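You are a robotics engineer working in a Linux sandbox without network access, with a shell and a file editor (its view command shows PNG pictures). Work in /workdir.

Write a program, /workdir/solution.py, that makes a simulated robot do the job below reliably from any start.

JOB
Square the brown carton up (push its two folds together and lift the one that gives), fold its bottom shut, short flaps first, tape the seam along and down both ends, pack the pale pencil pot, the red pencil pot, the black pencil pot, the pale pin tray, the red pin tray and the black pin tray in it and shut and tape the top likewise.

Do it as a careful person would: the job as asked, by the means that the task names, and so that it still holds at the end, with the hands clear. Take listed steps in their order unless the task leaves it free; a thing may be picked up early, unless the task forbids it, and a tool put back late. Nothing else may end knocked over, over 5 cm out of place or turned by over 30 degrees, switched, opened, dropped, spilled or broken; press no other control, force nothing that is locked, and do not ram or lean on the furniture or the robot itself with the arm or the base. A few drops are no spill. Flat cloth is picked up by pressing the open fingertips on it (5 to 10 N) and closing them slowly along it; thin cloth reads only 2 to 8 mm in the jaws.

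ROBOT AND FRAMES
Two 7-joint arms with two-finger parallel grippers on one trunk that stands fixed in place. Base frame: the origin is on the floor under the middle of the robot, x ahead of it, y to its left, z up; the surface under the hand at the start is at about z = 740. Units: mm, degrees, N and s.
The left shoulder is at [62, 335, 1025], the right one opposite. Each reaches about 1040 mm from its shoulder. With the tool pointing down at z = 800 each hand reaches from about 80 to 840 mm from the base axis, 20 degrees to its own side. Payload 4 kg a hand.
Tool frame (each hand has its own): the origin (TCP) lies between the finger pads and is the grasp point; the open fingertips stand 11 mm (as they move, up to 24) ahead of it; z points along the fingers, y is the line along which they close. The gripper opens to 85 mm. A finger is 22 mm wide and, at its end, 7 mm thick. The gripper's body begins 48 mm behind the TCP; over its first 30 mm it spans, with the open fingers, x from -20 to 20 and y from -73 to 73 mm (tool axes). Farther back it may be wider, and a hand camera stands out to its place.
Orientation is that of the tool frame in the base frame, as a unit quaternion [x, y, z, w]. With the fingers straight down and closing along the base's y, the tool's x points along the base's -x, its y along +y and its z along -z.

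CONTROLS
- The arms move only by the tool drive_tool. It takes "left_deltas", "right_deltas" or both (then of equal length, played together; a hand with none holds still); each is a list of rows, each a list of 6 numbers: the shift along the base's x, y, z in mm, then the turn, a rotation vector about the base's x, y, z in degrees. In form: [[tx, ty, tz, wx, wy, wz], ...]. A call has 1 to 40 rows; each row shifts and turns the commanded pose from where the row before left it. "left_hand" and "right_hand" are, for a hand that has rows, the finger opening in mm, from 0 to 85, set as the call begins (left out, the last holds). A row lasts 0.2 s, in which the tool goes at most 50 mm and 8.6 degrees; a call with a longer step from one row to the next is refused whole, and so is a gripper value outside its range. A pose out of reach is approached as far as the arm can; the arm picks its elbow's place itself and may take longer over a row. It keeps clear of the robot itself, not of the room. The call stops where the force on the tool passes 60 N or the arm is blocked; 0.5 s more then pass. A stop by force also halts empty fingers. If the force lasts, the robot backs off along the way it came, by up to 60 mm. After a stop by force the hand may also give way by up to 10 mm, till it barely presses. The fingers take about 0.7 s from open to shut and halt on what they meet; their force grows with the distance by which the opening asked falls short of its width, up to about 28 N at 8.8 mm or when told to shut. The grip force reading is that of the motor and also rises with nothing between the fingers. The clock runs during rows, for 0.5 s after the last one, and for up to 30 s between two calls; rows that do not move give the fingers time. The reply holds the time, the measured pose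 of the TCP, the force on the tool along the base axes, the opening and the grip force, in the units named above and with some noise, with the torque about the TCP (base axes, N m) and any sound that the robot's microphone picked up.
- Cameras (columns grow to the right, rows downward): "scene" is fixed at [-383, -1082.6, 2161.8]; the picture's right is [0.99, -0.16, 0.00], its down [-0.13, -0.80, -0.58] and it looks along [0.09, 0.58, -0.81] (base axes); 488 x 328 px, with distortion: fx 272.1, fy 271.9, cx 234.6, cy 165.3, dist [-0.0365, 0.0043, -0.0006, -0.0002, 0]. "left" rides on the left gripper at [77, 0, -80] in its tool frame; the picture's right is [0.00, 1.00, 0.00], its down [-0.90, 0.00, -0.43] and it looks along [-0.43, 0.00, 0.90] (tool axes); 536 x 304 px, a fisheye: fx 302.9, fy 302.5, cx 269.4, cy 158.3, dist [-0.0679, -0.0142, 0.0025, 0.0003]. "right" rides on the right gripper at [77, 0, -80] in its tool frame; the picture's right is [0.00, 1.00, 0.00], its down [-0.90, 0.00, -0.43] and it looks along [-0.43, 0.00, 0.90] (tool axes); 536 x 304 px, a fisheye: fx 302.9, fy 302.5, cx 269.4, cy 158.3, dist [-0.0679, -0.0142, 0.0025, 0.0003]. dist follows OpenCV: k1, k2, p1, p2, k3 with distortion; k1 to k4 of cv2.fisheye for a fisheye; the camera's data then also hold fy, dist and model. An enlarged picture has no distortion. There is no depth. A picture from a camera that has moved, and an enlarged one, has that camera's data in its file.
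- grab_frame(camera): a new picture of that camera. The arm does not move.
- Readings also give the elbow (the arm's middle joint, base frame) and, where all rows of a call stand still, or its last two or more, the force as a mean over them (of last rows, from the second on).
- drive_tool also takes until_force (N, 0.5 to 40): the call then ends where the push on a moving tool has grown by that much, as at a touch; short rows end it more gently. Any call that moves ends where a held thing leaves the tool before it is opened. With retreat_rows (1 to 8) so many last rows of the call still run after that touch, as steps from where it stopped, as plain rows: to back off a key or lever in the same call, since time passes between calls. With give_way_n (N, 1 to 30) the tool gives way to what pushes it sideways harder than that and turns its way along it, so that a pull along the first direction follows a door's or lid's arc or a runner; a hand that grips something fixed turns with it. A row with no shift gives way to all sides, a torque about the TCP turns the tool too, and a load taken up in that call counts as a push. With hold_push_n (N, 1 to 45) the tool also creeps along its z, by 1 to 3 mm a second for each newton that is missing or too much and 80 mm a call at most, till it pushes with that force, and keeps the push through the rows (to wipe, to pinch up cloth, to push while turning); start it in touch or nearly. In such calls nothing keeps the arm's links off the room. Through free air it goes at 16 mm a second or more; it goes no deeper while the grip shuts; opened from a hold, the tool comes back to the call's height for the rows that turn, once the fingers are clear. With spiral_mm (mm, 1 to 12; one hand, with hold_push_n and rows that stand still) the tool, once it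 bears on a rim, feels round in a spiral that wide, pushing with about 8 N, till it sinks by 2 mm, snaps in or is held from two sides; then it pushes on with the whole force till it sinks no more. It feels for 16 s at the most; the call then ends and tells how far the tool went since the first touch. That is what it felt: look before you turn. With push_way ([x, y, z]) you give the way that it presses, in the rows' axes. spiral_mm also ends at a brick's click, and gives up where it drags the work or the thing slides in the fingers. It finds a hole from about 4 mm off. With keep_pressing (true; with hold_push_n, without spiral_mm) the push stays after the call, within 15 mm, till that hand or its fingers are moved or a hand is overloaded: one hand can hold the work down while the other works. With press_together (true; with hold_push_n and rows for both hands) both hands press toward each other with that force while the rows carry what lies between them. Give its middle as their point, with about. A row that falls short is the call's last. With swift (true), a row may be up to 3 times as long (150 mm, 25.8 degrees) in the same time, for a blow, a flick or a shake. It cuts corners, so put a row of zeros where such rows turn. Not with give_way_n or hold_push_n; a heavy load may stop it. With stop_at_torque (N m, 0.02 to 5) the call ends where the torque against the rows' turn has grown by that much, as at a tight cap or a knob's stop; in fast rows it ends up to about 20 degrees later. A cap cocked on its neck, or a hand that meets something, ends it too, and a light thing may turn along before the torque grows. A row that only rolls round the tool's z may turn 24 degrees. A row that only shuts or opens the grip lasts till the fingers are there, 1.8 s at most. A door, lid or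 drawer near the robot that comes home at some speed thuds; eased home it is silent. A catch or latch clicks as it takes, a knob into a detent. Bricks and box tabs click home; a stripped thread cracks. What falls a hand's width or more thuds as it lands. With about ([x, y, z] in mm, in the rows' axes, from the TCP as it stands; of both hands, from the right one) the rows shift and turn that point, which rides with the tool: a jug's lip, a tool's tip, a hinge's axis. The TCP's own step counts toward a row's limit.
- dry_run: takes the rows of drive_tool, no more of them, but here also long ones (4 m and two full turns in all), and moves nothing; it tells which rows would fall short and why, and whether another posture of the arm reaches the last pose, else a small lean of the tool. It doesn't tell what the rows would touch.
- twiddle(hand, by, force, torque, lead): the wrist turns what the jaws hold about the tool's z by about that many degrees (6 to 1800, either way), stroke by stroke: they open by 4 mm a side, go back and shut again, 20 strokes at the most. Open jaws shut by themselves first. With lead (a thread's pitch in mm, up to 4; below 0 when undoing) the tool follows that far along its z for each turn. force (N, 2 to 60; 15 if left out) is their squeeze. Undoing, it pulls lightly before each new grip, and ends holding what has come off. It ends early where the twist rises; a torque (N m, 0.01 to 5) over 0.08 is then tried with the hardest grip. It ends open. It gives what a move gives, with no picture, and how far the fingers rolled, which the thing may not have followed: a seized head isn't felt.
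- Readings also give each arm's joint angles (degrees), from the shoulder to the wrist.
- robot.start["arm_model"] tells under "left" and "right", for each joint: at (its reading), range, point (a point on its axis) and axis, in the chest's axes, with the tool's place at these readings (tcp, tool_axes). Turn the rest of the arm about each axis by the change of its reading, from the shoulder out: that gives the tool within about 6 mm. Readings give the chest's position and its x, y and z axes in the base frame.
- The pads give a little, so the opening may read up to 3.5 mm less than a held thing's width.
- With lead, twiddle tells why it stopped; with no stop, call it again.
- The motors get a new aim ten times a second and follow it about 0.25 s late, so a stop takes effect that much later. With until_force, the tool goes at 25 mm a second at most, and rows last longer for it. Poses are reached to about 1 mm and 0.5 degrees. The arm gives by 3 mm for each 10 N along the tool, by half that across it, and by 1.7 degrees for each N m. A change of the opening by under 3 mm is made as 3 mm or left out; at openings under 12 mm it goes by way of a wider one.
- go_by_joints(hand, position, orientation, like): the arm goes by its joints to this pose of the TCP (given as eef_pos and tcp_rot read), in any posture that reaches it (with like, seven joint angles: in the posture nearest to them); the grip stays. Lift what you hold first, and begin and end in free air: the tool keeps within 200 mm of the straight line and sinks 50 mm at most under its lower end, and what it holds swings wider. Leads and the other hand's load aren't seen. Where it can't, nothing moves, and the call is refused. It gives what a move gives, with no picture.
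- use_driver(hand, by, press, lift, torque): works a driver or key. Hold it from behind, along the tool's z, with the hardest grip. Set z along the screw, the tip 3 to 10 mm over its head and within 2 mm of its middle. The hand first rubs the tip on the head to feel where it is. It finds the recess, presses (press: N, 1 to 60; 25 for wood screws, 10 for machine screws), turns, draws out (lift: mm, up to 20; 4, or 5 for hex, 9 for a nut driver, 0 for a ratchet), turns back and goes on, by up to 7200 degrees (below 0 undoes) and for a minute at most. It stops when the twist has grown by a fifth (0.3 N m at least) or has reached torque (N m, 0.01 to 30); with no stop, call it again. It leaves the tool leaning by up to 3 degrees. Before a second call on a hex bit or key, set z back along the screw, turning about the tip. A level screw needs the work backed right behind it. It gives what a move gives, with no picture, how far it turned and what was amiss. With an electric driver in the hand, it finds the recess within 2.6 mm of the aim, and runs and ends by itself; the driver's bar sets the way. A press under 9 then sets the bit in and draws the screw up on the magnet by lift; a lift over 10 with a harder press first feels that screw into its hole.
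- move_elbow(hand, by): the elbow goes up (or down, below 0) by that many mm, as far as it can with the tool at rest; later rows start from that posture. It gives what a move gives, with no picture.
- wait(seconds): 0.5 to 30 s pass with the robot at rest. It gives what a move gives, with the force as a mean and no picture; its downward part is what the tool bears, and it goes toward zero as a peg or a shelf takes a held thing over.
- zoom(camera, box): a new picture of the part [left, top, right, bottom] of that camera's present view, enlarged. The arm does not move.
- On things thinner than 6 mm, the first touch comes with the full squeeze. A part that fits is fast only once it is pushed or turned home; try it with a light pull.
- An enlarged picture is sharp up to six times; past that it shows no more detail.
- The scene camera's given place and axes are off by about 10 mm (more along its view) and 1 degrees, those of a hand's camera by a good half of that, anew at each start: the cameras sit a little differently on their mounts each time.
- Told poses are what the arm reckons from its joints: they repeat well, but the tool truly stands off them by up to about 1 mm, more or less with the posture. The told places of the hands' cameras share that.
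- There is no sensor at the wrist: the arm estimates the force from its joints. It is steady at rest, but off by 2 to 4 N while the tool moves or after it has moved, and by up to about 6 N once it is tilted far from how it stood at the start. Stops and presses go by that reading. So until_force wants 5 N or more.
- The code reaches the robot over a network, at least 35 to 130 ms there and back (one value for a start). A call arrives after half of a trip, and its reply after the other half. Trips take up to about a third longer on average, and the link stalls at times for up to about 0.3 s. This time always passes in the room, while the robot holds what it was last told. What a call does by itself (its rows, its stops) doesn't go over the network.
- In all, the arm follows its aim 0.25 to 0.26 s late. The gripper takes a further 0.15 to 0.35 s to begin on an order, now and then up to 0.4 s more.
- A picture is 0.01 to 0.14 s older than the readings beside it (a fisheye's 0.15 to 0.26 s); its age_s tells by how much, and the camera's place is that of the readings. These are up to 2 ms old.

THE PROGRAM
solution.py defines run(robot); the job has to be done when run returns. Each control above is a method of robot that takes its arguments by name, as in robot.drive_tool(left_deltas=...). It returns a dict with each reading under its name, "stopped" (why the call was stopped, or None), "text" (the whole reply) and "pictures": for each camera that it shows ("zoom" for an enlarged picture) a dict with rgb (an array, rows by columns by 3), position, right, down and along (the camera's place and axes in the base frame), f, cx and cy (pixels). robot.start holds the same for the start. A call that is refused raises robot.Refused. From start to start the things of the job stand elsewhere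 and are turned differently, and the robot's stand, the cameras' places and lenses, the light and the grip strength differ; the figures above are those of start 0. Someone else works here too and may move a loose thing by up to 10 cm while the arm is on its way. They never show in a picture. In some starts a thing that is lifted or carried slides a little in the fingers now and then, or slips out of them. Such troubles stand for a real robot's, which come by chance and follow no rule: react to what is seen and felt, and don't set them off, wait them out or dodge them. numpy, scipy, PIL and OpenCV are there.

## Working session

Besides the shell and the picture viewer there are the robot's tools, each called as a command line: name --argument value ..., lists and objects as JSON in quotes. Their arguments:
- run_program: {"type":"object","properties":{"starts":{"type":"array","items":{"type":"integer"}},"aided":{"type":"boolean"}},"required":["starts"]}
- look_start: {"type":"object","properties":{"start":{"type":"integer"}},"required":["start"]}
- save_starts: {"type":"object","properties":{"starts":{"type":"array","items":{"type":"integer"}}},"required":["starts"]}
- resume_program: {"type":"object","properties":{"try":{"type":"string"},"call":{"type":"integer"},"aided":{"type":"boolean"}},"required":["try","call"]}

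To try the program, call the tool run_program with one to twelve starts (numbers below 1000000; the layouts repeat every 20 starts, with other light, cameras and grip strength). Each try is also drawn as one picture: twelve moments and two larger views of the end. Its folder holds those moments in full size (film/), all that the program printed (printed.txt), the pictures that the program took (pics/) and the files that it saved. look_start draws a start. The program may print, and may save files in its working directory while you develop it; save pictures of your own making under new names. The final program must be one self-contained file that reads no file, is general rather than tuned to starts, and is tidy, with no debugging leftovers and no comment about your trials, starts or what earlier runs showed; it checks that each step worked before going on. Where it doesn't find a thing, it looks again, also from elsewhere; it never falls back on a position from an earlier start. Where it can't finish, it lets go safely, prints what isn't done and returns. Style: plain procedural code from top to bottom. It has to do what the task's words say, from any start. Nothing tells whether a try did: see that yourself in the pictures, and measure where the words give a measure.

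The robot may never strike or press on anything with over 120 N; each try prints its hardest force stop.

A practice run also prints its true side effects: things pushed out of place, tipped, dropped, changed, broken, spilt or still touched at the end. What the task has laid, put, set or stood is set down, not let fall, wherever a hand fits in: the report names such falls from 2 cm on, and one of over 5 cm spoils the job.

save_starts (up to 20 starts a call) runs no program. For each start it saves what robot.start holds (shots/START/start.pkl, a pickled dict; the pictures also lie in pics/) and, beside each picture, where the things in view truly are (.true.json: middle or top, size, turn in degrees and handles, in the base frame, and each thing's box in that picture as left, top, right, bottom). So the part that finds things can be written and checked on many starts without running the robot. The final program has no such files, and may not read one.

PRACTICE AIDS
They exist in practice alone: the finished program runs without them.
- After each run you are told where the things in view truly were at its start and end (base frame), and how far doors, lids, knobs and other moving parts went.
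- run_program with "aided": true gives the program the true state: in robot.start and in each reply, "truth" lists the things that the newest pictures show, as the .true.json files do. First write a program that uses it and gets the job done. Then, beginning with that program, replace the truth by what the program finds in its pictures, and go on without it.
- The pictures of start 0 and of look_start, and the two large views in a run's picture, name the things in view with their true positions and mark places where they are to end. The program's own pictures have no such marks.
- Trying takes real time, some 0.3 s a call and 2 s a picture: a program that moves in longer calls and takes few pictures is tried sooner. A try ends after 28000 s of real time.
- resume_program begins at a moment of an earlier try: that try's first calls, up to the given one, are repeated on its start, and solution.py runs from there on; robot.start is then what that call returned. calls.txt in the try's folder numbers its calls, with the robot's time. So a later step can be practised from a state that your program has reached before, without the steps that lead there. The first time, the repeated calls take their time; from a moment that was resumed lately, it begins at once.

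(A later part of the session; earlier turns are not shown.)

```bash
cd /workdir; ls; ls s w; wc -l s/*.py; cat s/a_head.py s/b_move.py
```

```text
pics
runs
s
s_bak1
s_bak2
s_bak3
s_bak4
s_bak5
shots
solution.py
start0
w
s:
a_head.py
b_move.py
c_see.py
d_plan.py
dev.py
e_job.py

w:
box.py
c1.py
c2.py
c3.py
cal0.pkl
cal1.pkl
cal10.pkl
cal13.pkl
cal16.pkl
cal18.pkl
cal2.pkl
cal3.pkl
cal4.pkl
cal5.pkl
cal6.pkl
cal7.pkl
cal8.pkl
cal9.pkl
e1.py
e10.py
e11.py
e12.py
e13.py
e14.py
e15.py
e16.py
e17.py
e18.py
e19.py
e2.py
e3.py
e4.py
e5.py
e6.py
e7.py
e8.py
e9.py
ed.py
film.py
fin.py
g1.py
gun.py
k1.py
k2.py
kin.py
lay.pkl
lay.py
ld.py
lib0.py
lib1.py
lint.py
m.png
m2.png
mk.py
mm.py
mont.py
o1
o1.txt
o2
o2.txt
p1.py
p2.py
pr.sh
q.py
ref.py
st0.txt
st11.txt
st12.txt
st14.txt
st15.txt
st2.txt
st4.txt
st5.txt
st9.txt
t1.py
t2.py
t3.py
t4.py
tr.sh
v1.py
v2.py
v3.py
vis.py
x.png
z.py
  132 s/a_head.py
  248 s/b_move.py
  307 s/c_see.py
  410 s/d_plan.py
   82 s/dev.py
  689 s/e_job.py
 1868 total
"""Square a flat carton up, tape its bottom, pack six things in it and tape its top.

Units are mm, degrees and N in the robot's base frame. A pose is (position, rotation matrix).
The carton's own axes are u (along the seam, from its left end to its right end), v (across
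the seam, away from the robot) and UP.
"""
from bisect import insort
from contextlib import suppress
from itertools import product
from types import SimpleNamespace

import cv2
import numpy as np
from scipy.optimize import least_squares
from scipy.spatial import ConvexHull
from scipy.spatial.transform import Rotation

HANDS = ('left', 'right')
SIDE = {'left': -1, 'right': 1}        # the end of the carton, along u, that each hand works at
UP = np.array([0.0, 0.0, 1.0])
TABLE = 740.0
SHOULDER = {'left': np.array([60.0, 332, 1025]), 'right': np.array([60.0, -332, 1025])}
WRIST, REACH = 310, 715                # the wrist's distance behind the TCP, and at most from the shoulder
TABLE_TOP = np.array([[0, 0, 1, -TABLE]])
MAST = np.array([-60.0, 0.0])          # the post that stands behind and between the arms

POT, TRAY = (52, 52, 70), (80, 52, 34)
ITEMS = {'pale pencil pot': POT, 'red pencil pot': POT, 'black pencil pot': POT,
         'pale pin tray': TRAY, 'red pin tray': TRAY, 'black pin tray': TRAY}

# The carton's outer half sizes, and the length of its flaps.
HALF_LENGTH, HALF_WIDTH, HALF_HEIGHT, FLAP = 113.0, 83.0, 48.0, 82.0
SURE, GLIMPSED = 0.6, 0.4              # the share of an outline that pictures must bear out
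STYLES = list(product((58, 48), (25, 40, 55, 70, 85)))   # how a hand may lean and roll on the carton's end
SPREAD = 66                            # the fingers' gap as they press on the carton's end
SQUARED = ('lying carton', 'inverted carton', 'upright carton')

# The tape gun's own frame: x from the handle to the nose, z along the roll's axle.
GUN_HEIGHT = TABLE + 29
ROLLER = np.array([141.5, -50.5, 0.0])
HUB = np.array([37.5, 8.5, 25.0])
GUN_POSTURE = np.array([55, -55, 80, 100, -160, -55, -130])   # taken up so, it tapes within the joints' limits
HANDLE_END = np.array([-128.0, -17, 2])
LEG = 46                               # how far a strip of tape runs down each end of the carton

# The ways in which a thing that has fallen may lie, as rotation vectors from upright.
ON_SIDE, ON_LONG_SIDE, UPSIDE_DOWN = (0, 90, 0), (90, 0, 0), (0, 180, 0)
LIES = {'tape gun': [(180, 0, 0), (90, -5, 5), (-89, -16, -16)]}
LIES.update({name: [ON_SIDE] + [ON_LONG_SIDE] * (size is TRAY) for name, size in ITEMS.items()})

# A hand camera in its tool's frame: place, and axes right, down, along as columns.
CAMERA_AT = np.array([77.0, 0.0, -80.0])
CAMERA_AXES = np.array([[0, 1, 0], [-0.9027, 0, -0.4302], [-0.4302, 0, 0.9027]]).T

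now = SimpleNamespace()                # the robot, its last readings and what is known of the scene


class Failed(Exception):
    """A step has not worked."""


class OutOfReach(Failed):
    """An arm has not got to a pose."""


# ---------------------------------------------------------------- geometry

def sin(degrees):
    return np.sin(np.radians(degrees))


def cos(degrees):
    return np.cos(np.radians(degrees))


def unit(vector):
    return np.asarray(vector, float) / np.linalg.norm(vector)


def turn(axis, degrees):
    return Rotation.from_rotvec(unit(axis) * degrees, degrees=True).as_matrix()


def spin(rotation_vector):
    return Rotation.from_rotvec(rotation_vector, degrees=True).as_matrix()


def turn_between(first, second):
    return Rotation.from_matrix(second @ first.T).as_rotvec(degrees=True)


def heading(yaw):
    """The level axes u and v of a thing that is turned by yaw."""
    return np.array([cos(yaw), sin(yaw), 0.0]), np.array([-sin(yaw), cos(yaw), 0.0])


def tool_axes(fingers, camera_side):
    """The tool's rotation, from the way its fingers point and the side its camera is on."""
    z = unit(fingers)
    x = unit(camera_side - z * (camera_side @ z))
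    return np.column_stack([x, np.cross(z, x), z])


def shifted(pose, shift):
    return pose[0] + shift, pose[1]


def block(x, y, z):
    return np.array(list(product(x, y, z)), float)


def drum(x, y, radius, z):
    angles = np.arange(0, 360, 15)
    return np.array([(x + radius * cos(a), y + radius * sin(a), h) for a in angles for h in z])


def tip_reach(gap):
    """How far the fingertips stand ahead of the TCP."""
    return np.interp(gap, [0, 40, 50, 70, 85], [24, 22.7, 22.3, 17, 11])


def hand_blocks(gap):
    """The hand's bulk in the tool frame: fingers, body, camera and wrist."""
    tip, inner = tip_reach(gap), gap / 2
    blocks = []
    for s in (-1, 1):
        blocks += [block((-11, 11), (s * inner, s * (inner + 8)), (tip - 24, tip)),
                   block((-14, 14), (s * inner, s * (inner + 15)), (tip - 40, tip - 24)),
                   block((-20, 20), (s * inner, s * min(73, inner + 36)), (tip - 56, tip - 40)),
                   block((-20, 20), (0, s * min(73, inner + 62)), (-85, tip - 56))]
    return blocks + [block((-36, 36), (-36, 36), (-135, -75)), block((-56, 99), (-18, 18), (-124, -86)),
                     block((-40, 78), (-47, 47), (-160, -135)), block((-44, 44), (-44, 44), (-330, -160))]


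# ---------------------------------------------------------------- the arms' kinematics

def read_arms(start):
    chest = np.array(start['chest position'])
    now.arm = {}
    for hand in HANDS:
        model = start['arm_model'][hand]
        axes = np.array([unit(axis) for axis in model['axis']])
        now.arm[hand] = SimpleNamespace(
            at=np.array(model['at']), range=np.array(model['range']), points=np.array(model['point']) + chest,
            axes=axes, cross=[np.cross(np.eye(3), axis) for axis in axes], tcp=np.array(model['tcp']) + chest,
            tool=Rotation.from_matrix(np.array(model['tool_axes']).T).as_matrix())


def forward(hand, postures):
    """For each posture: the tool's position and rotation, and the joints' points and axes."""
    arm, points, axes = now.arm[hand], [], []
    sines, cosines = sin(postures - arm.at)[..., None, None], cos(postures - arm.at)[..., None, None]
    rotation, shift = np.tile(np.eye(3), (len(postures), 1, 1)), 0
    for i, cross in enumerate(arm.cross):
        points.append(rotation @ arm.points[i] + shift)
        axes.append(rotation @ arm.axes[i])
        rotation = rotation @ (np.eye(3) + sines[:, i] * cross + (1 - cosines[:, i]) * (cross @ cross))
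        shift = points[i] - rotation @ arm.points[i]
    return rotation @ arm.tcp + shift, rotation @ arm.tool, np.stack(points, 1), np.stack(axes, 1)


def inverse(hand, postures, pose, rounds):
    """Bend each posture toward the pose. Returns them, how far each misses it, and the elbows."""
    for _ in range(rounds):
        position, rotation, points, axes = forward(hand, postures)
        error = np.hstack([pose[0] - position,
                           300 * Rotation.from_matrix(pose[1] @ rotation.transpose(0, 2, 1)).as_rotvec()])
        miss = np.linalg.norm(error, axis=1)
        if miss.max() < 0.5:
            break
        levers = np.concatenate([np.cross(axes, position[:, None] - points), 300 * axes], axis=2)
        error *= np.minimum(1, 120 / (miss + 1e-9))[:, None]
        step = levers @ np.linalg.solve(levers.transpose(0, 2, 1) @ levers + 100 * np.eye(6), error[..., None])
        postures = postures + np.degrees(step[..., 0])
    return postures, miss, points[:, 3]


def in_steps(path, step, swing):
    poses = path[:1]
    for position, rotation in path[1:]:
        start, rotation_vector = poses[-1], turn_between(poses[-1][1], rotation)
        count = int(max(np.linalg.norm(position - start[0]) / step, np.linalg.norm(rotation_vector) / swing)) + 1
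        poses += [(start[0] + (position - start[0]) * k / count, spin(rotation_vector * k / count) @ start[1])
                  for k in range(1, count + 1)]
    return poses


def strain(hand, postures, path):
    """How awkward the path is from each posture: joint limits, reach and the elbow's place, each at its worst."""
    worst, limits = 0, now.arm[hand].range
    for pose in in_steps(path, 70, 18):
        postures, miss, elbow = inverse(hand, postures, pose, 5)
        room = np.minimum(postures - limits[:, 0], limits[:, 1] - postures)
        worst = np.maximum(worst, np.column_stack([
            np.maximum(0, 22 - room) ** 2 / 50, np.minimum(miss, 100) * (miss > 1), (postures[:, 2] / 120) ** 2,
            (np.maximum(0, 1150 - elbow[:, 2]) / 50) ** 2 + (1450 - elbow[:, 2]) / 300,
            (np.maximum(0, 200 + SIDE[hand] * elbow[:, 1]) / 90) ** 2,
            (np.maximum(0, 220 - np.linalg.norm(elbow[:, :2] - MAST, axis=1)) / 25) ** 2]))
    return worst.sum(1)


def postures_for(hand, path):
    """Joint angles to begin the path with, and the strain of each."""
    bearing = SIDE[hand] * np.degrees(np.arctan2(path[0][0][1] + SIDE[hand] * 330, path[0][0][0] - 60))
    seeds = np.array([[bearing + 0.8 * swivel, 30, swivel, 90, twist, 70, 0]
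                      for swivel in range(-90, 91, 20) for twist in (0, 90, -90)], float)
    postures, miss, _ = inverse(hand, seeds, path[0], 35)
    postures, limits = postures[miss < 1], now.arm[hand].range
    for joint in (1, 5):               # the shoulder and the wrist can each bend the other way
        flipped = postures.copy()
        flipped[:, joint] *= -1
        flipped[:, [joint - 1, joint + 1]] += 180
        postures = (np.vstack([postures, flipped]) + 180) % 360 - 180
    postures = postures[((postures > limits[:, 0]) & (postures < limits[:, 1])).all(1)]
    if not len(postures):
        return now.arm[hand].at[None], np.array([200.0])
    postures = postures[np.unique((postures / 12).round(), axis=0, return_index=True)[1]]
    return postures, strain(hand, postures, path)


def least_strain(hand, path):
    return postures_for(hand, path)[1].min()


def sweep(hand, first, last):
    """The tool's positions and rotations as the joints turn evenly from one posture to another."""
    return forward(hand, np.linspace(first, last, 25))[:2]


def detour(hand, first, last):
    """The cost of going by the joints: how far they turn, and how far the tool swings."""
    return np.abs(last - first).max() / 200 + np.linalg.norm(np.diff(sweep(hand, first, last)[0], axis=0), axis=1).sum() / 500


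# ---------------------------------------------------------------- moving

def command(control, **arguments):
    now.last = getattr(now.robot, control)(**arguments)
    return now.last['stopped']


def pose_of(hand):
    return np.array(now.last[hand + '_eef_pos'], float), Rotation.from_quat(now.last[hand + '_tcp_rot']).as_matrix()


def joints_of(hand):
    return np.array(now.last[hand + '_joint angles'], float)


def gap_of(hand):
    return now.last[hand + '_finger_gap']


def force_on(hand):
    return np.array(now.last[hand + '_force'], float)


def check_hold():
    """Fingers that have come shut have lost what they held."""
    if now.held and gap_of(now.holder) < (12 if now.held == 'tape gun' else 1.5):
        now.lost, now.held, now.lost_at = now.held, None, pose_of(now.holder)[0]
        raise Failed(f'the {now.lost} has slipped out of the fingers')


def rows_to(ways, step, swing):
    """Rows that take the hands through their waypoints together, and the waypoint of each row."""
    rows, legs, at = {hand: [] for hand in ways}, [], dict(now.aim)
    for leg, poses in enumerate(zip(*ways.values())):
        deltas = [np.r_[pose[0] - at[hand][0], turn_between(at[hand][1], pose[1])] for hand, pose in zip(ways, poses)]
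        count = int(max(max(np.linalg.norm(d[:3]) / step, np.linalg.norm(d[3:]) / swing) for d in deltas)) + 1
        for hand, delta in zip(ways, deltas):
            rows[hand] += [(delta / count).tolist()] * count
        legs += [leg] * count
        at = dict(zip(ways, poses))
    return rows, legs


def move(ways, gaps={}, step=45, swing=8, rest=0, give=6, touch=None):
    """Drive the hands through their waypoints; they must end within give mm of the last.
    With touch they stop where they meet that force, and the result tells if they did."""
    rows, legs = rows_to(ways, step, swing)
    options = {hand + '_hand': gap for hand, gap in gaps.items()} | ({'until_force': touch} if touch else {})
    for first in range(0, len(legs) + rest, 40):
        began = now.last['time']
        stopped = command('drive_tool', **options,
                          **{hand + '_deltas': (rows[hand] + [[0] * 6] * rest)[first:first + 40] for hand in ways})
        now.heard += now.last['text']
        if stopped:
            now.aim.update({hand: pose_of(hand) for hand in (ways if 'left the tool' in stopped else HANDS)})
        check_hold()
        if stopped and 'left the tool' in stopped:
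            leg = legs[min(first + max(0, int((now.last['time'] - began - 1) / 0.2)), len(legs) - 1)]
            return move({hand: way[leg:] for hand, way in ways.items()}, gaps, step, swing, rest, give, touch)
        if stopped and touch:
            return True
        if stopped:
            raise Failed(stopped)
    missed = []
    for hand, way in ways.items():
        position, rotation = pose_of(hand)
        if np.linalg.norm(position - way[-1][0]) > give or np.linalg.norm(turn_between(rotation, way[-1][1])) > give / 2:
            missed.append(hand)
        now.aim[hand] = (position, rotation) if hand in missed or 'out of reach' in now.last['text'] else way[-1]
    if missed:
        raise OutOfReach(f'the {missed[0]} hand did not get where it should')
    return False


def descend(ways, step=5):
    """Move on to where nothing should be in the way."""
    if move(ways, step=step, rest=1, touch=8):
        raise Failed('something is in the way of the fingers')


def set_fingers(hand, gap):
    move({hand: [now.aim[hand]]}, {hand: gap}, rest=6, give=20)


def raised(hand, pose, height):
    """The pose lifted to the height, and drawn toward the shoulder where the arm would not reach it there."""
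    if pose[0][2] >= height:
        return pose
    pose = shifted(pose, UP * (height - pose[0][2]))
    wrist = pose[0] - WRIST * pose[1][:, 2] - SHOULDER[hand]
    level = wrist * [1, 1, 0]
    return shifted(pose, -unit(level) * max(0, np.linalg.norm(level) - np.sqrt(max(0, REACH ** 2 - wrist[2] ** 2))))


def go_by_joints(hand, pose, posture):
    """Go to the pose in that posture. Returns whether the arm has found a way."""
    try:
        stopped = command('go_by_joints', hand=hand, position=pose[0].tolist(), like=posture.tolist(),
                          orientation=Rotation.from_matrix(pose[1]).as_quat().tolist())
    except now.robot.Refused:
        return False
    now.aim[hand] = pose_of(hand)
    check_hold()
    if stopped:
        raise Failed(stopped)
    return True


def change_posture(hand, pose, postures):
    """Go to the pose in the first posture that there is a way to, if need be by way of open space."""
    if not any(go_by_joints(hand, pose, posture) for posture in postures):
        open_space = np.array([400.0, -400 * SIDE[hand], 1220]), pose[1]
        if go_by_joints(hand, open_space, postures[0]):
            go_by_joints(hand, pose, postures[0])


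def travel(paths, gap=None, height=1090, like=None, give=6, slack=0):
    """Take the hands over everything to the start of their paths, in postures that suit the rest,
    and near the posture like, if that is given."""
    move({hand: [raised(hand, now.aim[hand], height)] for hand in paths}, give=np.inf)
    for hand, path in paths.items():
        path, present = [raised(hand, path[0], height)] + path, joints_of(hand)
        postures, costs = postures_for(hand, path)
        costs += [detour(hand, present, posture) for posture in postures]
        if like is not None:
            costs += np.abs(postures - like).max(1) / 4
        if like is not None or strain(hand, present[None], [now.aim[hand]] + path)[0] > costs.min() + slack:
            change_posture(hand, path[0], [postures[i] for i in costs.argsort()[:5] if costs[i] < costs.min() + 3])
    try:
        move({hand: [raised(hand, path[0], height), path[0]] for hand, path in paths.items()},
             {hand: gap for hand in paths if gap is not None and not (now.held and hand == now.holder)}, rest=1, give=give)
    except OutOfReach:
        if slack < 0:
            raise
        travel(paths, gap, height, like, give, -np.inf)


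def other(hand):
    return HANDS[hand == 'left']


def stand_by(hand):
    """Take the hand out of the other's way."""
    pose = np.array([340.0, -700 * SIDE[hand], 1100]), tool_axes(-UP, np.array([1.0, 0, 0]))
    if np.linalg.norm(now.aim[hand][0] - pose[0]) > 20:
        travel({hand: [pose]})
```

```bash
cd /workdir; cat s/c_see.py
```

```text
# ---------------------------------------------------------------- shapes of the things
# A shape is a list of convex solids, each given by its corner points. A thing's place is
# x, y and yaw. For the squared carton its skew and the angles of its eight flaps follow,
# for a thing that has fallen over the way it lies.

def carton_frame(name, place):
    """The squared carton's middle and its axes: u, across the seam, and along the tube."""
    u, v = heading(place[2])
    if name == 'lying carton':
        return np.array([*place[:2], TABLE + 3 + 80 * cos(place[3])]), np.column_stack([u, UP, -v])
    height = HALF_HEIGHT + (FLAP - 1 if name == 'inverted carton' else 2)
    return np.array([*place[:2], TABLE + height]), np.column_stack([u, v, UP])


def carton_shape(name, place):
    middle, axes = carton_frame(name, place)
    u, across, tube = axes.T
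    across, end = across * cos(place[3]) + u * sin(place[3]), u * cos(place[3]) - across * sin(place[3])
    solids = [middle + block((-HALF_LENGTH, HALF_LENGTH), (-HALF_WIDTH, HALF_WIDTH),
                             (-HALF_HEIGHT, HALF_HEIGHT)) @ np.array([u, across, tube])]
    walls = [(s * HALF_LENGTH * u, s * end, 77 * across, -4) for s in (-1, 1)]
    walls += [(s * HALF_WIDTH * across, s * axes[:, 1], 108 * u, 0) for s in (-1, 1)]
    for angle, (way, (wall, out, half, drop)) in zip(place[4:], product((tube, -tube), walls)):
        flap = FLAP * (way * cos(angle) - out * sin(angle))
        solids.append(middle + wall + way * (HALF_HEIGHT + drop)
                      + block((-1, 1), (0, 1), (-3, 0)) @ np.array([half, flap, out * cos(angle) + way * sin(angle)]))
    return solids


def shape(name, place):
    if name in ITEMS:
        length, width, height = ITEMS[name]
        solids = [block((-length / 2, length / 2), (-width / 2, width / 2), (0, height))]
    elif name == 'flat carton':
        solids = [block((-190, 190), (-46, 46), (0, 9)), block((-187, 187), (-129, 129), (0, 9))]
    elif name == 'tape gun':
        solids = [drum(*HUB[:2], 54, (5, 53)), block((-153, -23), (-28, -6), (15, 43)),
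                  drum(*ROLLER[:2], 12, (4, 54))]
    elif name == 'leaflet':
        solids = [np.vstack([block((-210, 210), (-97, 97), (0,)), block((-210, 210), (0,), (265,))])]
    else:
        return carton_shape(name, place)
    if len(place) > 3:
        solids = [(solid - np.vstack(solids)[:, 2].mean() * UP) @ spin(place[3:]).T for solid in solids]
        solids = [solid - np.vstack(solids)[:, 2].min() * UP for solid in solids]
    return [solid @ turn(UP, place[2]).T + [*place[:2], TABLE] for solid in solids]


def others(*names):
    return {name: place for name, place in now.places.items() if name not in names}


def carton():
    """The name that the carton goes by, as it now lies or stands."""
    return next(name for name in now.places if 'carton' in name)


# ---------------------------------------------------------------- pictures

def ramp(value, low, high):
    return np.clip((value - low) / (high - low), 0, 1)


def read_picture(hand, picture, hands):
    """A picture with its colours taken relative to the table's, and the hands masked out."""
    rgb = picture['rgb'].astype(np.float32) + 2
    red, green, blue = rgb.transpose(2, 0, 1)
    table = (green > 1.2 * red) & (blue > 1.08 * red) & (green > 40)
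    if table.mean() > 0.1 or hand not in now.table_colour:
        now.table_colour[hand] = np.median(rgb[table], axis=0)
    rgb /= now.table_colour[hand]
    red, green, blue = cv2.GaussianBlur(rgb, (0, 0), 0.6).transpose(2, 0, 1)
    shot = SimpleNamespace(hand=hand, hands=hands, picture=picture, rgb=rgb, warm=np.log(2 * red / (green + blue)),
                           yellow=np.log(green / blue), light=np.log((red + green + blue) / 3), solids=None)
    hidden = np.zeros(rgb.shape[:2], np.uint8)
    eye, axes = camera(shot)
    for name, ((position, rotation), gap) in hands.items():
        for solid in hand_blocks(gap) + (now.load if now.held and name == now.holder else []):
            corners = solid @ rotation.T + position
            ahead = (corners - eye) @ axes[:, 2] > 15
            if ahead.sum() >= 4:
                cv2.fillConvexPoly(hidden, cv2.convexHull(project(shot, corners[ahead]).astype(np.int32)), 1)
    shot.clear = 1 - cv2.dilate(hidden, np.ones((15, 15))).astype(np.float32)
    return shot


def camera(shot, mount=None):
    """The camera's place and axes, put right by the error of its mount."""
    mount = now.mount[shot.hand] if mount is None else mount
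    axes = np.column_stack([shot.picture[k] for k in ('right', 'down', 'along')])
    return shot.picture['position'] + axes @ mount[:3], axes @ spin(mount[3:])


def project(shot, points, mount=None):
    eye, axes = camera(shot, mount)
    lens, local = shot.picture, (points - eye) @ axes
    radius = np.hypot(local[..., 0], local[..., 1]) + 1e-9
    angle = np.minimum(np.arctan2(radius, local[..., 2]), 1.4)
    bent = angle * np.polyval([*lens['dist'][::-1], 1], angle ** 2)
    return local[..., :2] * (bent / radius)[..., None] * [lens['f'], lens['fy']] + [lens['cx'], lens['cy']]


def sample(image, pixels):
    return cv2.remap(np.asarray(image, np.float32), pixels.astype(np.float32), None, cv2.INTER_LINEAR)


def colour_of(name, shot):
    """How much each pixel looks like the thing, from 0 to 1."""
    warm, light = shot.warm, shot.light
    if name == 'table':
        return ramp(warm, 0.32, 0.2) * ramp(shot.yellow, -0.2, -0.12)
    if name == 'leaflet':
        return ramp(warm, 0.22, 0.3) * ramp(warm, 0.55, 0.45) * ramp(light, 0.1, 0.35)
    if name == 'tape gun':
        return ramp(warm, 0.85, 1.0)
    if 'carton' in name:
        return ramp(warm, 0.5, 0.62) * ramp(warm, 1.15, 0.95)
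    if 'red' in name:
        return ramp(warm, 0.85, 1.1) * ramp(shot.yellow, 0.65, 0.5)
    if 'pale' in name:
        return ramp(warm, 0.35, 0.48) * ramp(warm, 0.8, 0.68) * ramp(light, 0.05, 0.4)
    return ramp(warm, 0.28, 0.42) * ramp(warm, 1.0, 0.8) * ramp(light, -0.1, -0.4)


# ---------------------------------------------------------------- finding things

def level_map(shots, name, height, middle, span, cell):
    """A level cut through the scene: the colour's mean and its greatest value over the shots."""
    steps = np.arange(-span, span + cell / 2, cell)
    grid = np.stack(np.broadcast_arrays(middle[0] + steps[None], middle[1] + steps[:, None], height), -1)
    pixels = [project(shot, grid) for shot in shots]
    seen = np.array([sample(shot.clear, p) for shot, p in zip(shots, pixels)])
    values = seen * [sample(colour_of(name, shot), p) for shot, p in zip(shots, pixels)]
    return values.sum(0) / np.maximum(seen.sum(0), 1), values.max(0), grid


def search(name, shots, guess, span, swing):
    """Rough places of a thing, best first: its colour along its rim, with the table round it."""
    cell, rim = (2.5, 3) if name in ITEMS else (4, 3)
    solids = shape(name, np.r_[0, 0, 0, guess[3:]])
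    solids = solids[:1] if name in SQUARED else solids
    height = TABLE if name == 'leaflet' else np.mean([solid[:, 2].max() for solid in solids])
    radius = int(np.linalg.norm(np.vstack(solids)[:, :2], axis=1).max() / cell) + 7
    colour, _, grid = level_map(shots, name, height, guess, span + radius * cell, cell)
    _, table, _ = level_map(shots, 'table', height, guess, span + radius * cell, cell)
    if name == now.lost:
        for solid in [solid for thing in others(name).items() for solid in shape(*thing)]:
            cv2.fillConvexPoly(colour, cv2.convexHull(((solid - grid[0, 0])[:, :2] / cell).astype(np.int32)), 0)
    found = []
    for yaw in guess[2] + np.arange(-swing, swing + 1, 10 if name in ITEMS else 3):
        mask = np.zeros((2 * radius + 1,) * 2, np.uint8)
        for solid in solids:
            corners = (solid @ turn(UP, yaw).T)[:, :2] / cell + radius
            cv2.fillConvexPoly(mask, cv2.convexHull(np.round(corners * 16).astype(np.int32)), 1, shift=4)
        inner = mask - cv2.erode(mask, None, iterations=rim)
        outer = cv2.dilate(mask, None, iterations=4) - cv2.dilate(mask, None, iterations=1)
        inside, outside = [cv2.matchTemplate(image.astype(np.float32), (band / band.sum()).astype(np.float32),
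                                             cv2.TM_CCORR) for image, band in ((colour, inner), (table, outer))]
        score = inside * (0.2 + outside)
        row, column = np.unravel_index(score.argmax(), score.shape)
        found.append((score.max(), np.r_[grid[row + radius, column + radius, :2], yaw, guess[3:]]))
    found.sort(key=lambda entry: -entry[0])
    places = []
    for score, place in found:
        if score >= 0.65 * found[0][0] and all(np.abs(place - other).max() > 20 for other in places):
            places.append(place)
    return places[:3]


def outline(solids, shot):
    """Points on the silhouette, as weights of the solids' corners, and its outward normals."""
    corners = np.vstack(solids)
    eye, axes = camera(shot)
    ahead = unit(corners.mean(0) - eye)
    local = (corners - eye) @ tool_axes(ahead, axes[:, 0])
    flat = local[:, :2] / np.maximum(local[:, 2:], 20) * shot.picture['f']
    starts = np.cumsum([0] + [len(solid) for solid in solids])
    rings = [a + cv2.convexHull(flat[a:b].astype(np.float32), returnPoints=False)[:, 0]
             for a, b in zip(starts, starts[1:])]
    first, second = np.concatenate(rings), np.concatenate([np.roll(ring, -1) for ring in rings])
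    counts = np.maximum(1, np.linalg.norm(flat[second] - flat[first], axis=1) / 5).astype(int)
    share = np.concatenate([(np.arange(n) + 0.5) / n for n in counts])[:, None]
    first, second = np.repeat(first, counts), np.repeat(second, counts)
    weights = np.eye(len(corners))[first] * (1 - share) + np.eye(len(corners))[second] * share
    along = flat[second] - flat[first]
    beyond = weights @ flat + 2 * along[:, ::-1] * [1, -1] / (np.linalg.norm(along, axis=1)[:, None] + 1e-9)
    free = np.ones(len(weights), bool)
    for ring in rings:
        edges, offsets = flat[np.roll(ring, -1)] - flat[ring], beyond[:, None] - flat[ring]
        free &= (edges[:, 0] * offsets[..., 1] - edges[:, 1] * offsets[..., 0] < 0).any(1)
    points = weights[free] @ corners
    along = project(shot, points + 0.01 * (corners[second] - corners[first])[free]) - project(shot, points)
    return weights[free], along[:, ::-1] * [1, -1] / (np.linalg.norm(along, axis=1)[:, None] + 1e-9)


def find_edges(shot, inside, pixels, normals, reach):
    """Where, along each normal, the thing gives way to its background (nan: nowhere near)."""
    steps = np.arange(-reach - 3, reach + 3.1, 0.5)
    lines = pixels[:, None] + steps[:, None] * normals[:, None]
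    thing, clear = sample(inside, lines) > 0, sample(shot.clear, lines) > 0.99
    crossing = thing[:, 2:-7] & thing[:, 4:-5] & ~thing[:, 5:-4] & ~thing[:, 9:] & clear[:, :-9] & clear[:, 9:]
    rough = steps[4:-5][np.where(crossing, np.abs(steps[4:-5]), np.inf).argmin(1)] + 0.25
    rgb = sample(shot.rgb, lines)
    change = np.gradient(rgb.mean(2), axis=1) ** 2 + 4 * np.gradient(rgb[..., 0] - rgb[..., 1:].mean(2), axis=1) ** 2
    weight = change ** 1.5 * (np.abs(steps - rough[:, None]) < 2.6) + 1e-12
    middle = len(steps) // 2
    telling = clear[:, middle] & (crossing.any(1) | ~thing[:, middle - 5])
    return np.where(crossing.any(1), weight @ steps / weight.sum(1), np.nan), telling


def fit(model, guess, spread, shots, reaches=(10, 6, 3), inside=lambda shot: shot.warm - 0.28, mounts=None):
    """Fit a model's silhouette to the shots. Returns its values and how well the shots bear it out."""
    values = np.array(guess, float)
    for reach in reaches:
        matches, near, told, drawn = [], 0, 0, 0
        for shot in shots:
            solids = shot.solids or model(values)
            weights, normals = outline(solids, shot)
            pixels = project(shot, weights @ np.vstack(solids))
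            closeness = max(1, 500 / np.linalg.norm(np.vstack(solids).mean(0) - camera(shot)[0]))
            offsets, telling = find_edges(shot, inside(shot), pixels, normals, round(reach * closeness))
            good = np.isfinite(offsets)
            matches.append((shot, weights[good], normals[good], (pixels + offsets[:, None] * normals)[good]))
            near += (np.abs(offsets[good]) < 1.5 * closeness).sum()
            told += telling.sum()
            drawn += (sample(shot.clear, pixels[None]) > 0.99).sum()

        def misses(trial):
            corners = np.vstack(model(trial))
            errors = np.concatenate([((project(shot, w @ (np.vstack(shot.solids) if shot.solids else corners),
                                               mounts and trial[mounts[shot.hand]]) - edge) * n).sum(1)
                                     for shot, w, n, edge in matches])
            soft = reach / 4
            return np.r_[np.sign(errors) * soft * np.sqrt(np.log1p((errors / soft) ** 2)) / 2, (trial - guess) / spread]

        values = least_squares(misses, values, x_scale=spread, diff_step=None, max_nfev=8).x
        for hand, columns in (mounts or {}).items():
            now.mount[hand] = values[columns]
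    return values, near / max(told, 0.3 * drawn, 40)


def spread_of(name, place):
    """How far a thing's place may be from where it is expected."""
    if name in SQUARED:
        return np.array([20, 20, 15, 0.5 if name == 'upright carton' else 8] + [15] * 4 + [3] * 4)
    return np.array([20, 20, 15, 0.3, 0.3, 0.3])[:len(place)]


def locate(name, shots, guess, span=130, swing=45, trusted=True):
    """A thing's place from the shots, and how sure that is: first where it was, then round about."""
    def refine(place):
        place, sure = fit(lambda p: shape(name, p), place, spread_of(name, place), shots, (12, 8, 4, 3))
        place[2] = (place[2] + 180) % 360 - 180
        return place, sure
    results = [refine(guess)] if trusted else []
    if not results or results[0][1] < 0.75:
        results += [refine(place) for place in search(name, shots, np.array(guess, float), span, swing)]
    return max(results, key=lambda result: result[1])


def tape_shows(shot, line, across):
    """At which points of the line a strip of tape stands out, by its colour or its sheen."""
    pixels = project(shot, line[:, None] + np.outer([-10, 10, -48, 48], across))
    warmer, lighter = [sample(image, pixels) @ [0.5, 0.5, -0.5, -0.5] for image in (shot.warm, shot.light)]
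    return warmer + np.maximum(lighter, 0) > 0.13


def taped_ends(name, place, shots):
    """How much of the tape's legs each shot shows on the carton's end, next to the flaps that are shut."""
    middle, axes = carton_frame(name, place)
    legs = np.outer(np.linspace(6, 38, 10), axes[:, 2] * (1 if place[4] > 45 else -1))
    return np.array([tape_shows(shot, middle + SIDE[shot.hand] * 112 * axes[:, 0] + legs, axes[:, 1]).mean()
                     for shot in shots])


def of_fingertips(shot):
    """The shot as one of the hand's own fingertips, whose place is known."""
    (position, rotation), gap = shot.hands[shot.hand]
    tips = [block((-11, 11), (s * gap / 2, s * (gap / 2 + 7)), tip_reach(gap) - np.array([14, 0])) for s in (-1, 1)]
    return SimpleNamespace(**vars(shot) | {'clear': np.ones_like(shot.clear),
                                           'solids': [tip @ rotation.T + position for tip in tips]})


def calibrate(shots):
    """Fit the things and both cameras' mounts together, so that all the shots agree."""
    shots = shots + [of_fingertips(shot) for shot in shots]
    names = [name for name in now.places if name != 'leaflet']
    mounts = {hand: 3 * len(names) + 6 * i + np.arange(6) for i, hand in enumerate(HANDS)}

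    def scene(values):
        return [solid for i, name in enumerate(names) for solid in shape(name, values[3 * i:3 * i + 3])]
    guess = np.r_[np.concatenate([now.places[name] for name in names]), now.mount['left'], now.mount['right']]
    spread = np.r_[np.tile([20, 20, 15], len(names)), np.tile([6, 6, 12, 1, 1, 1], 2)]
    values, agreement = fit(scene, guess, spread, shots, (12, 8, 5, 3), mounts=mounts)
    now.places.update({name: values[3 * i:3 * i + 3] for i, name in enumerate(names)})
    return agreement


def table_edges(shots):
    """The lines that bound the table's top."""
    _, seen, grid = level_map(shots, 'table', TABLE, (550, -200), 800, 8)
    _, patches, sizes, _ = cv2.connectedComponentsWithStats(
        cv2.morphologyEx((seen > 0.7).astype(np.uint8), cv2.MORPH_OPEN, np.ones((3, 3))))
    areas = sizes[1:, cv2.CC_STAT_AREA]
    return ConvexHull(grid[np.isin(patches, 1 + np.flatnonzero(areas > 0.15 * areas.max()))][:, :2]).equations
```

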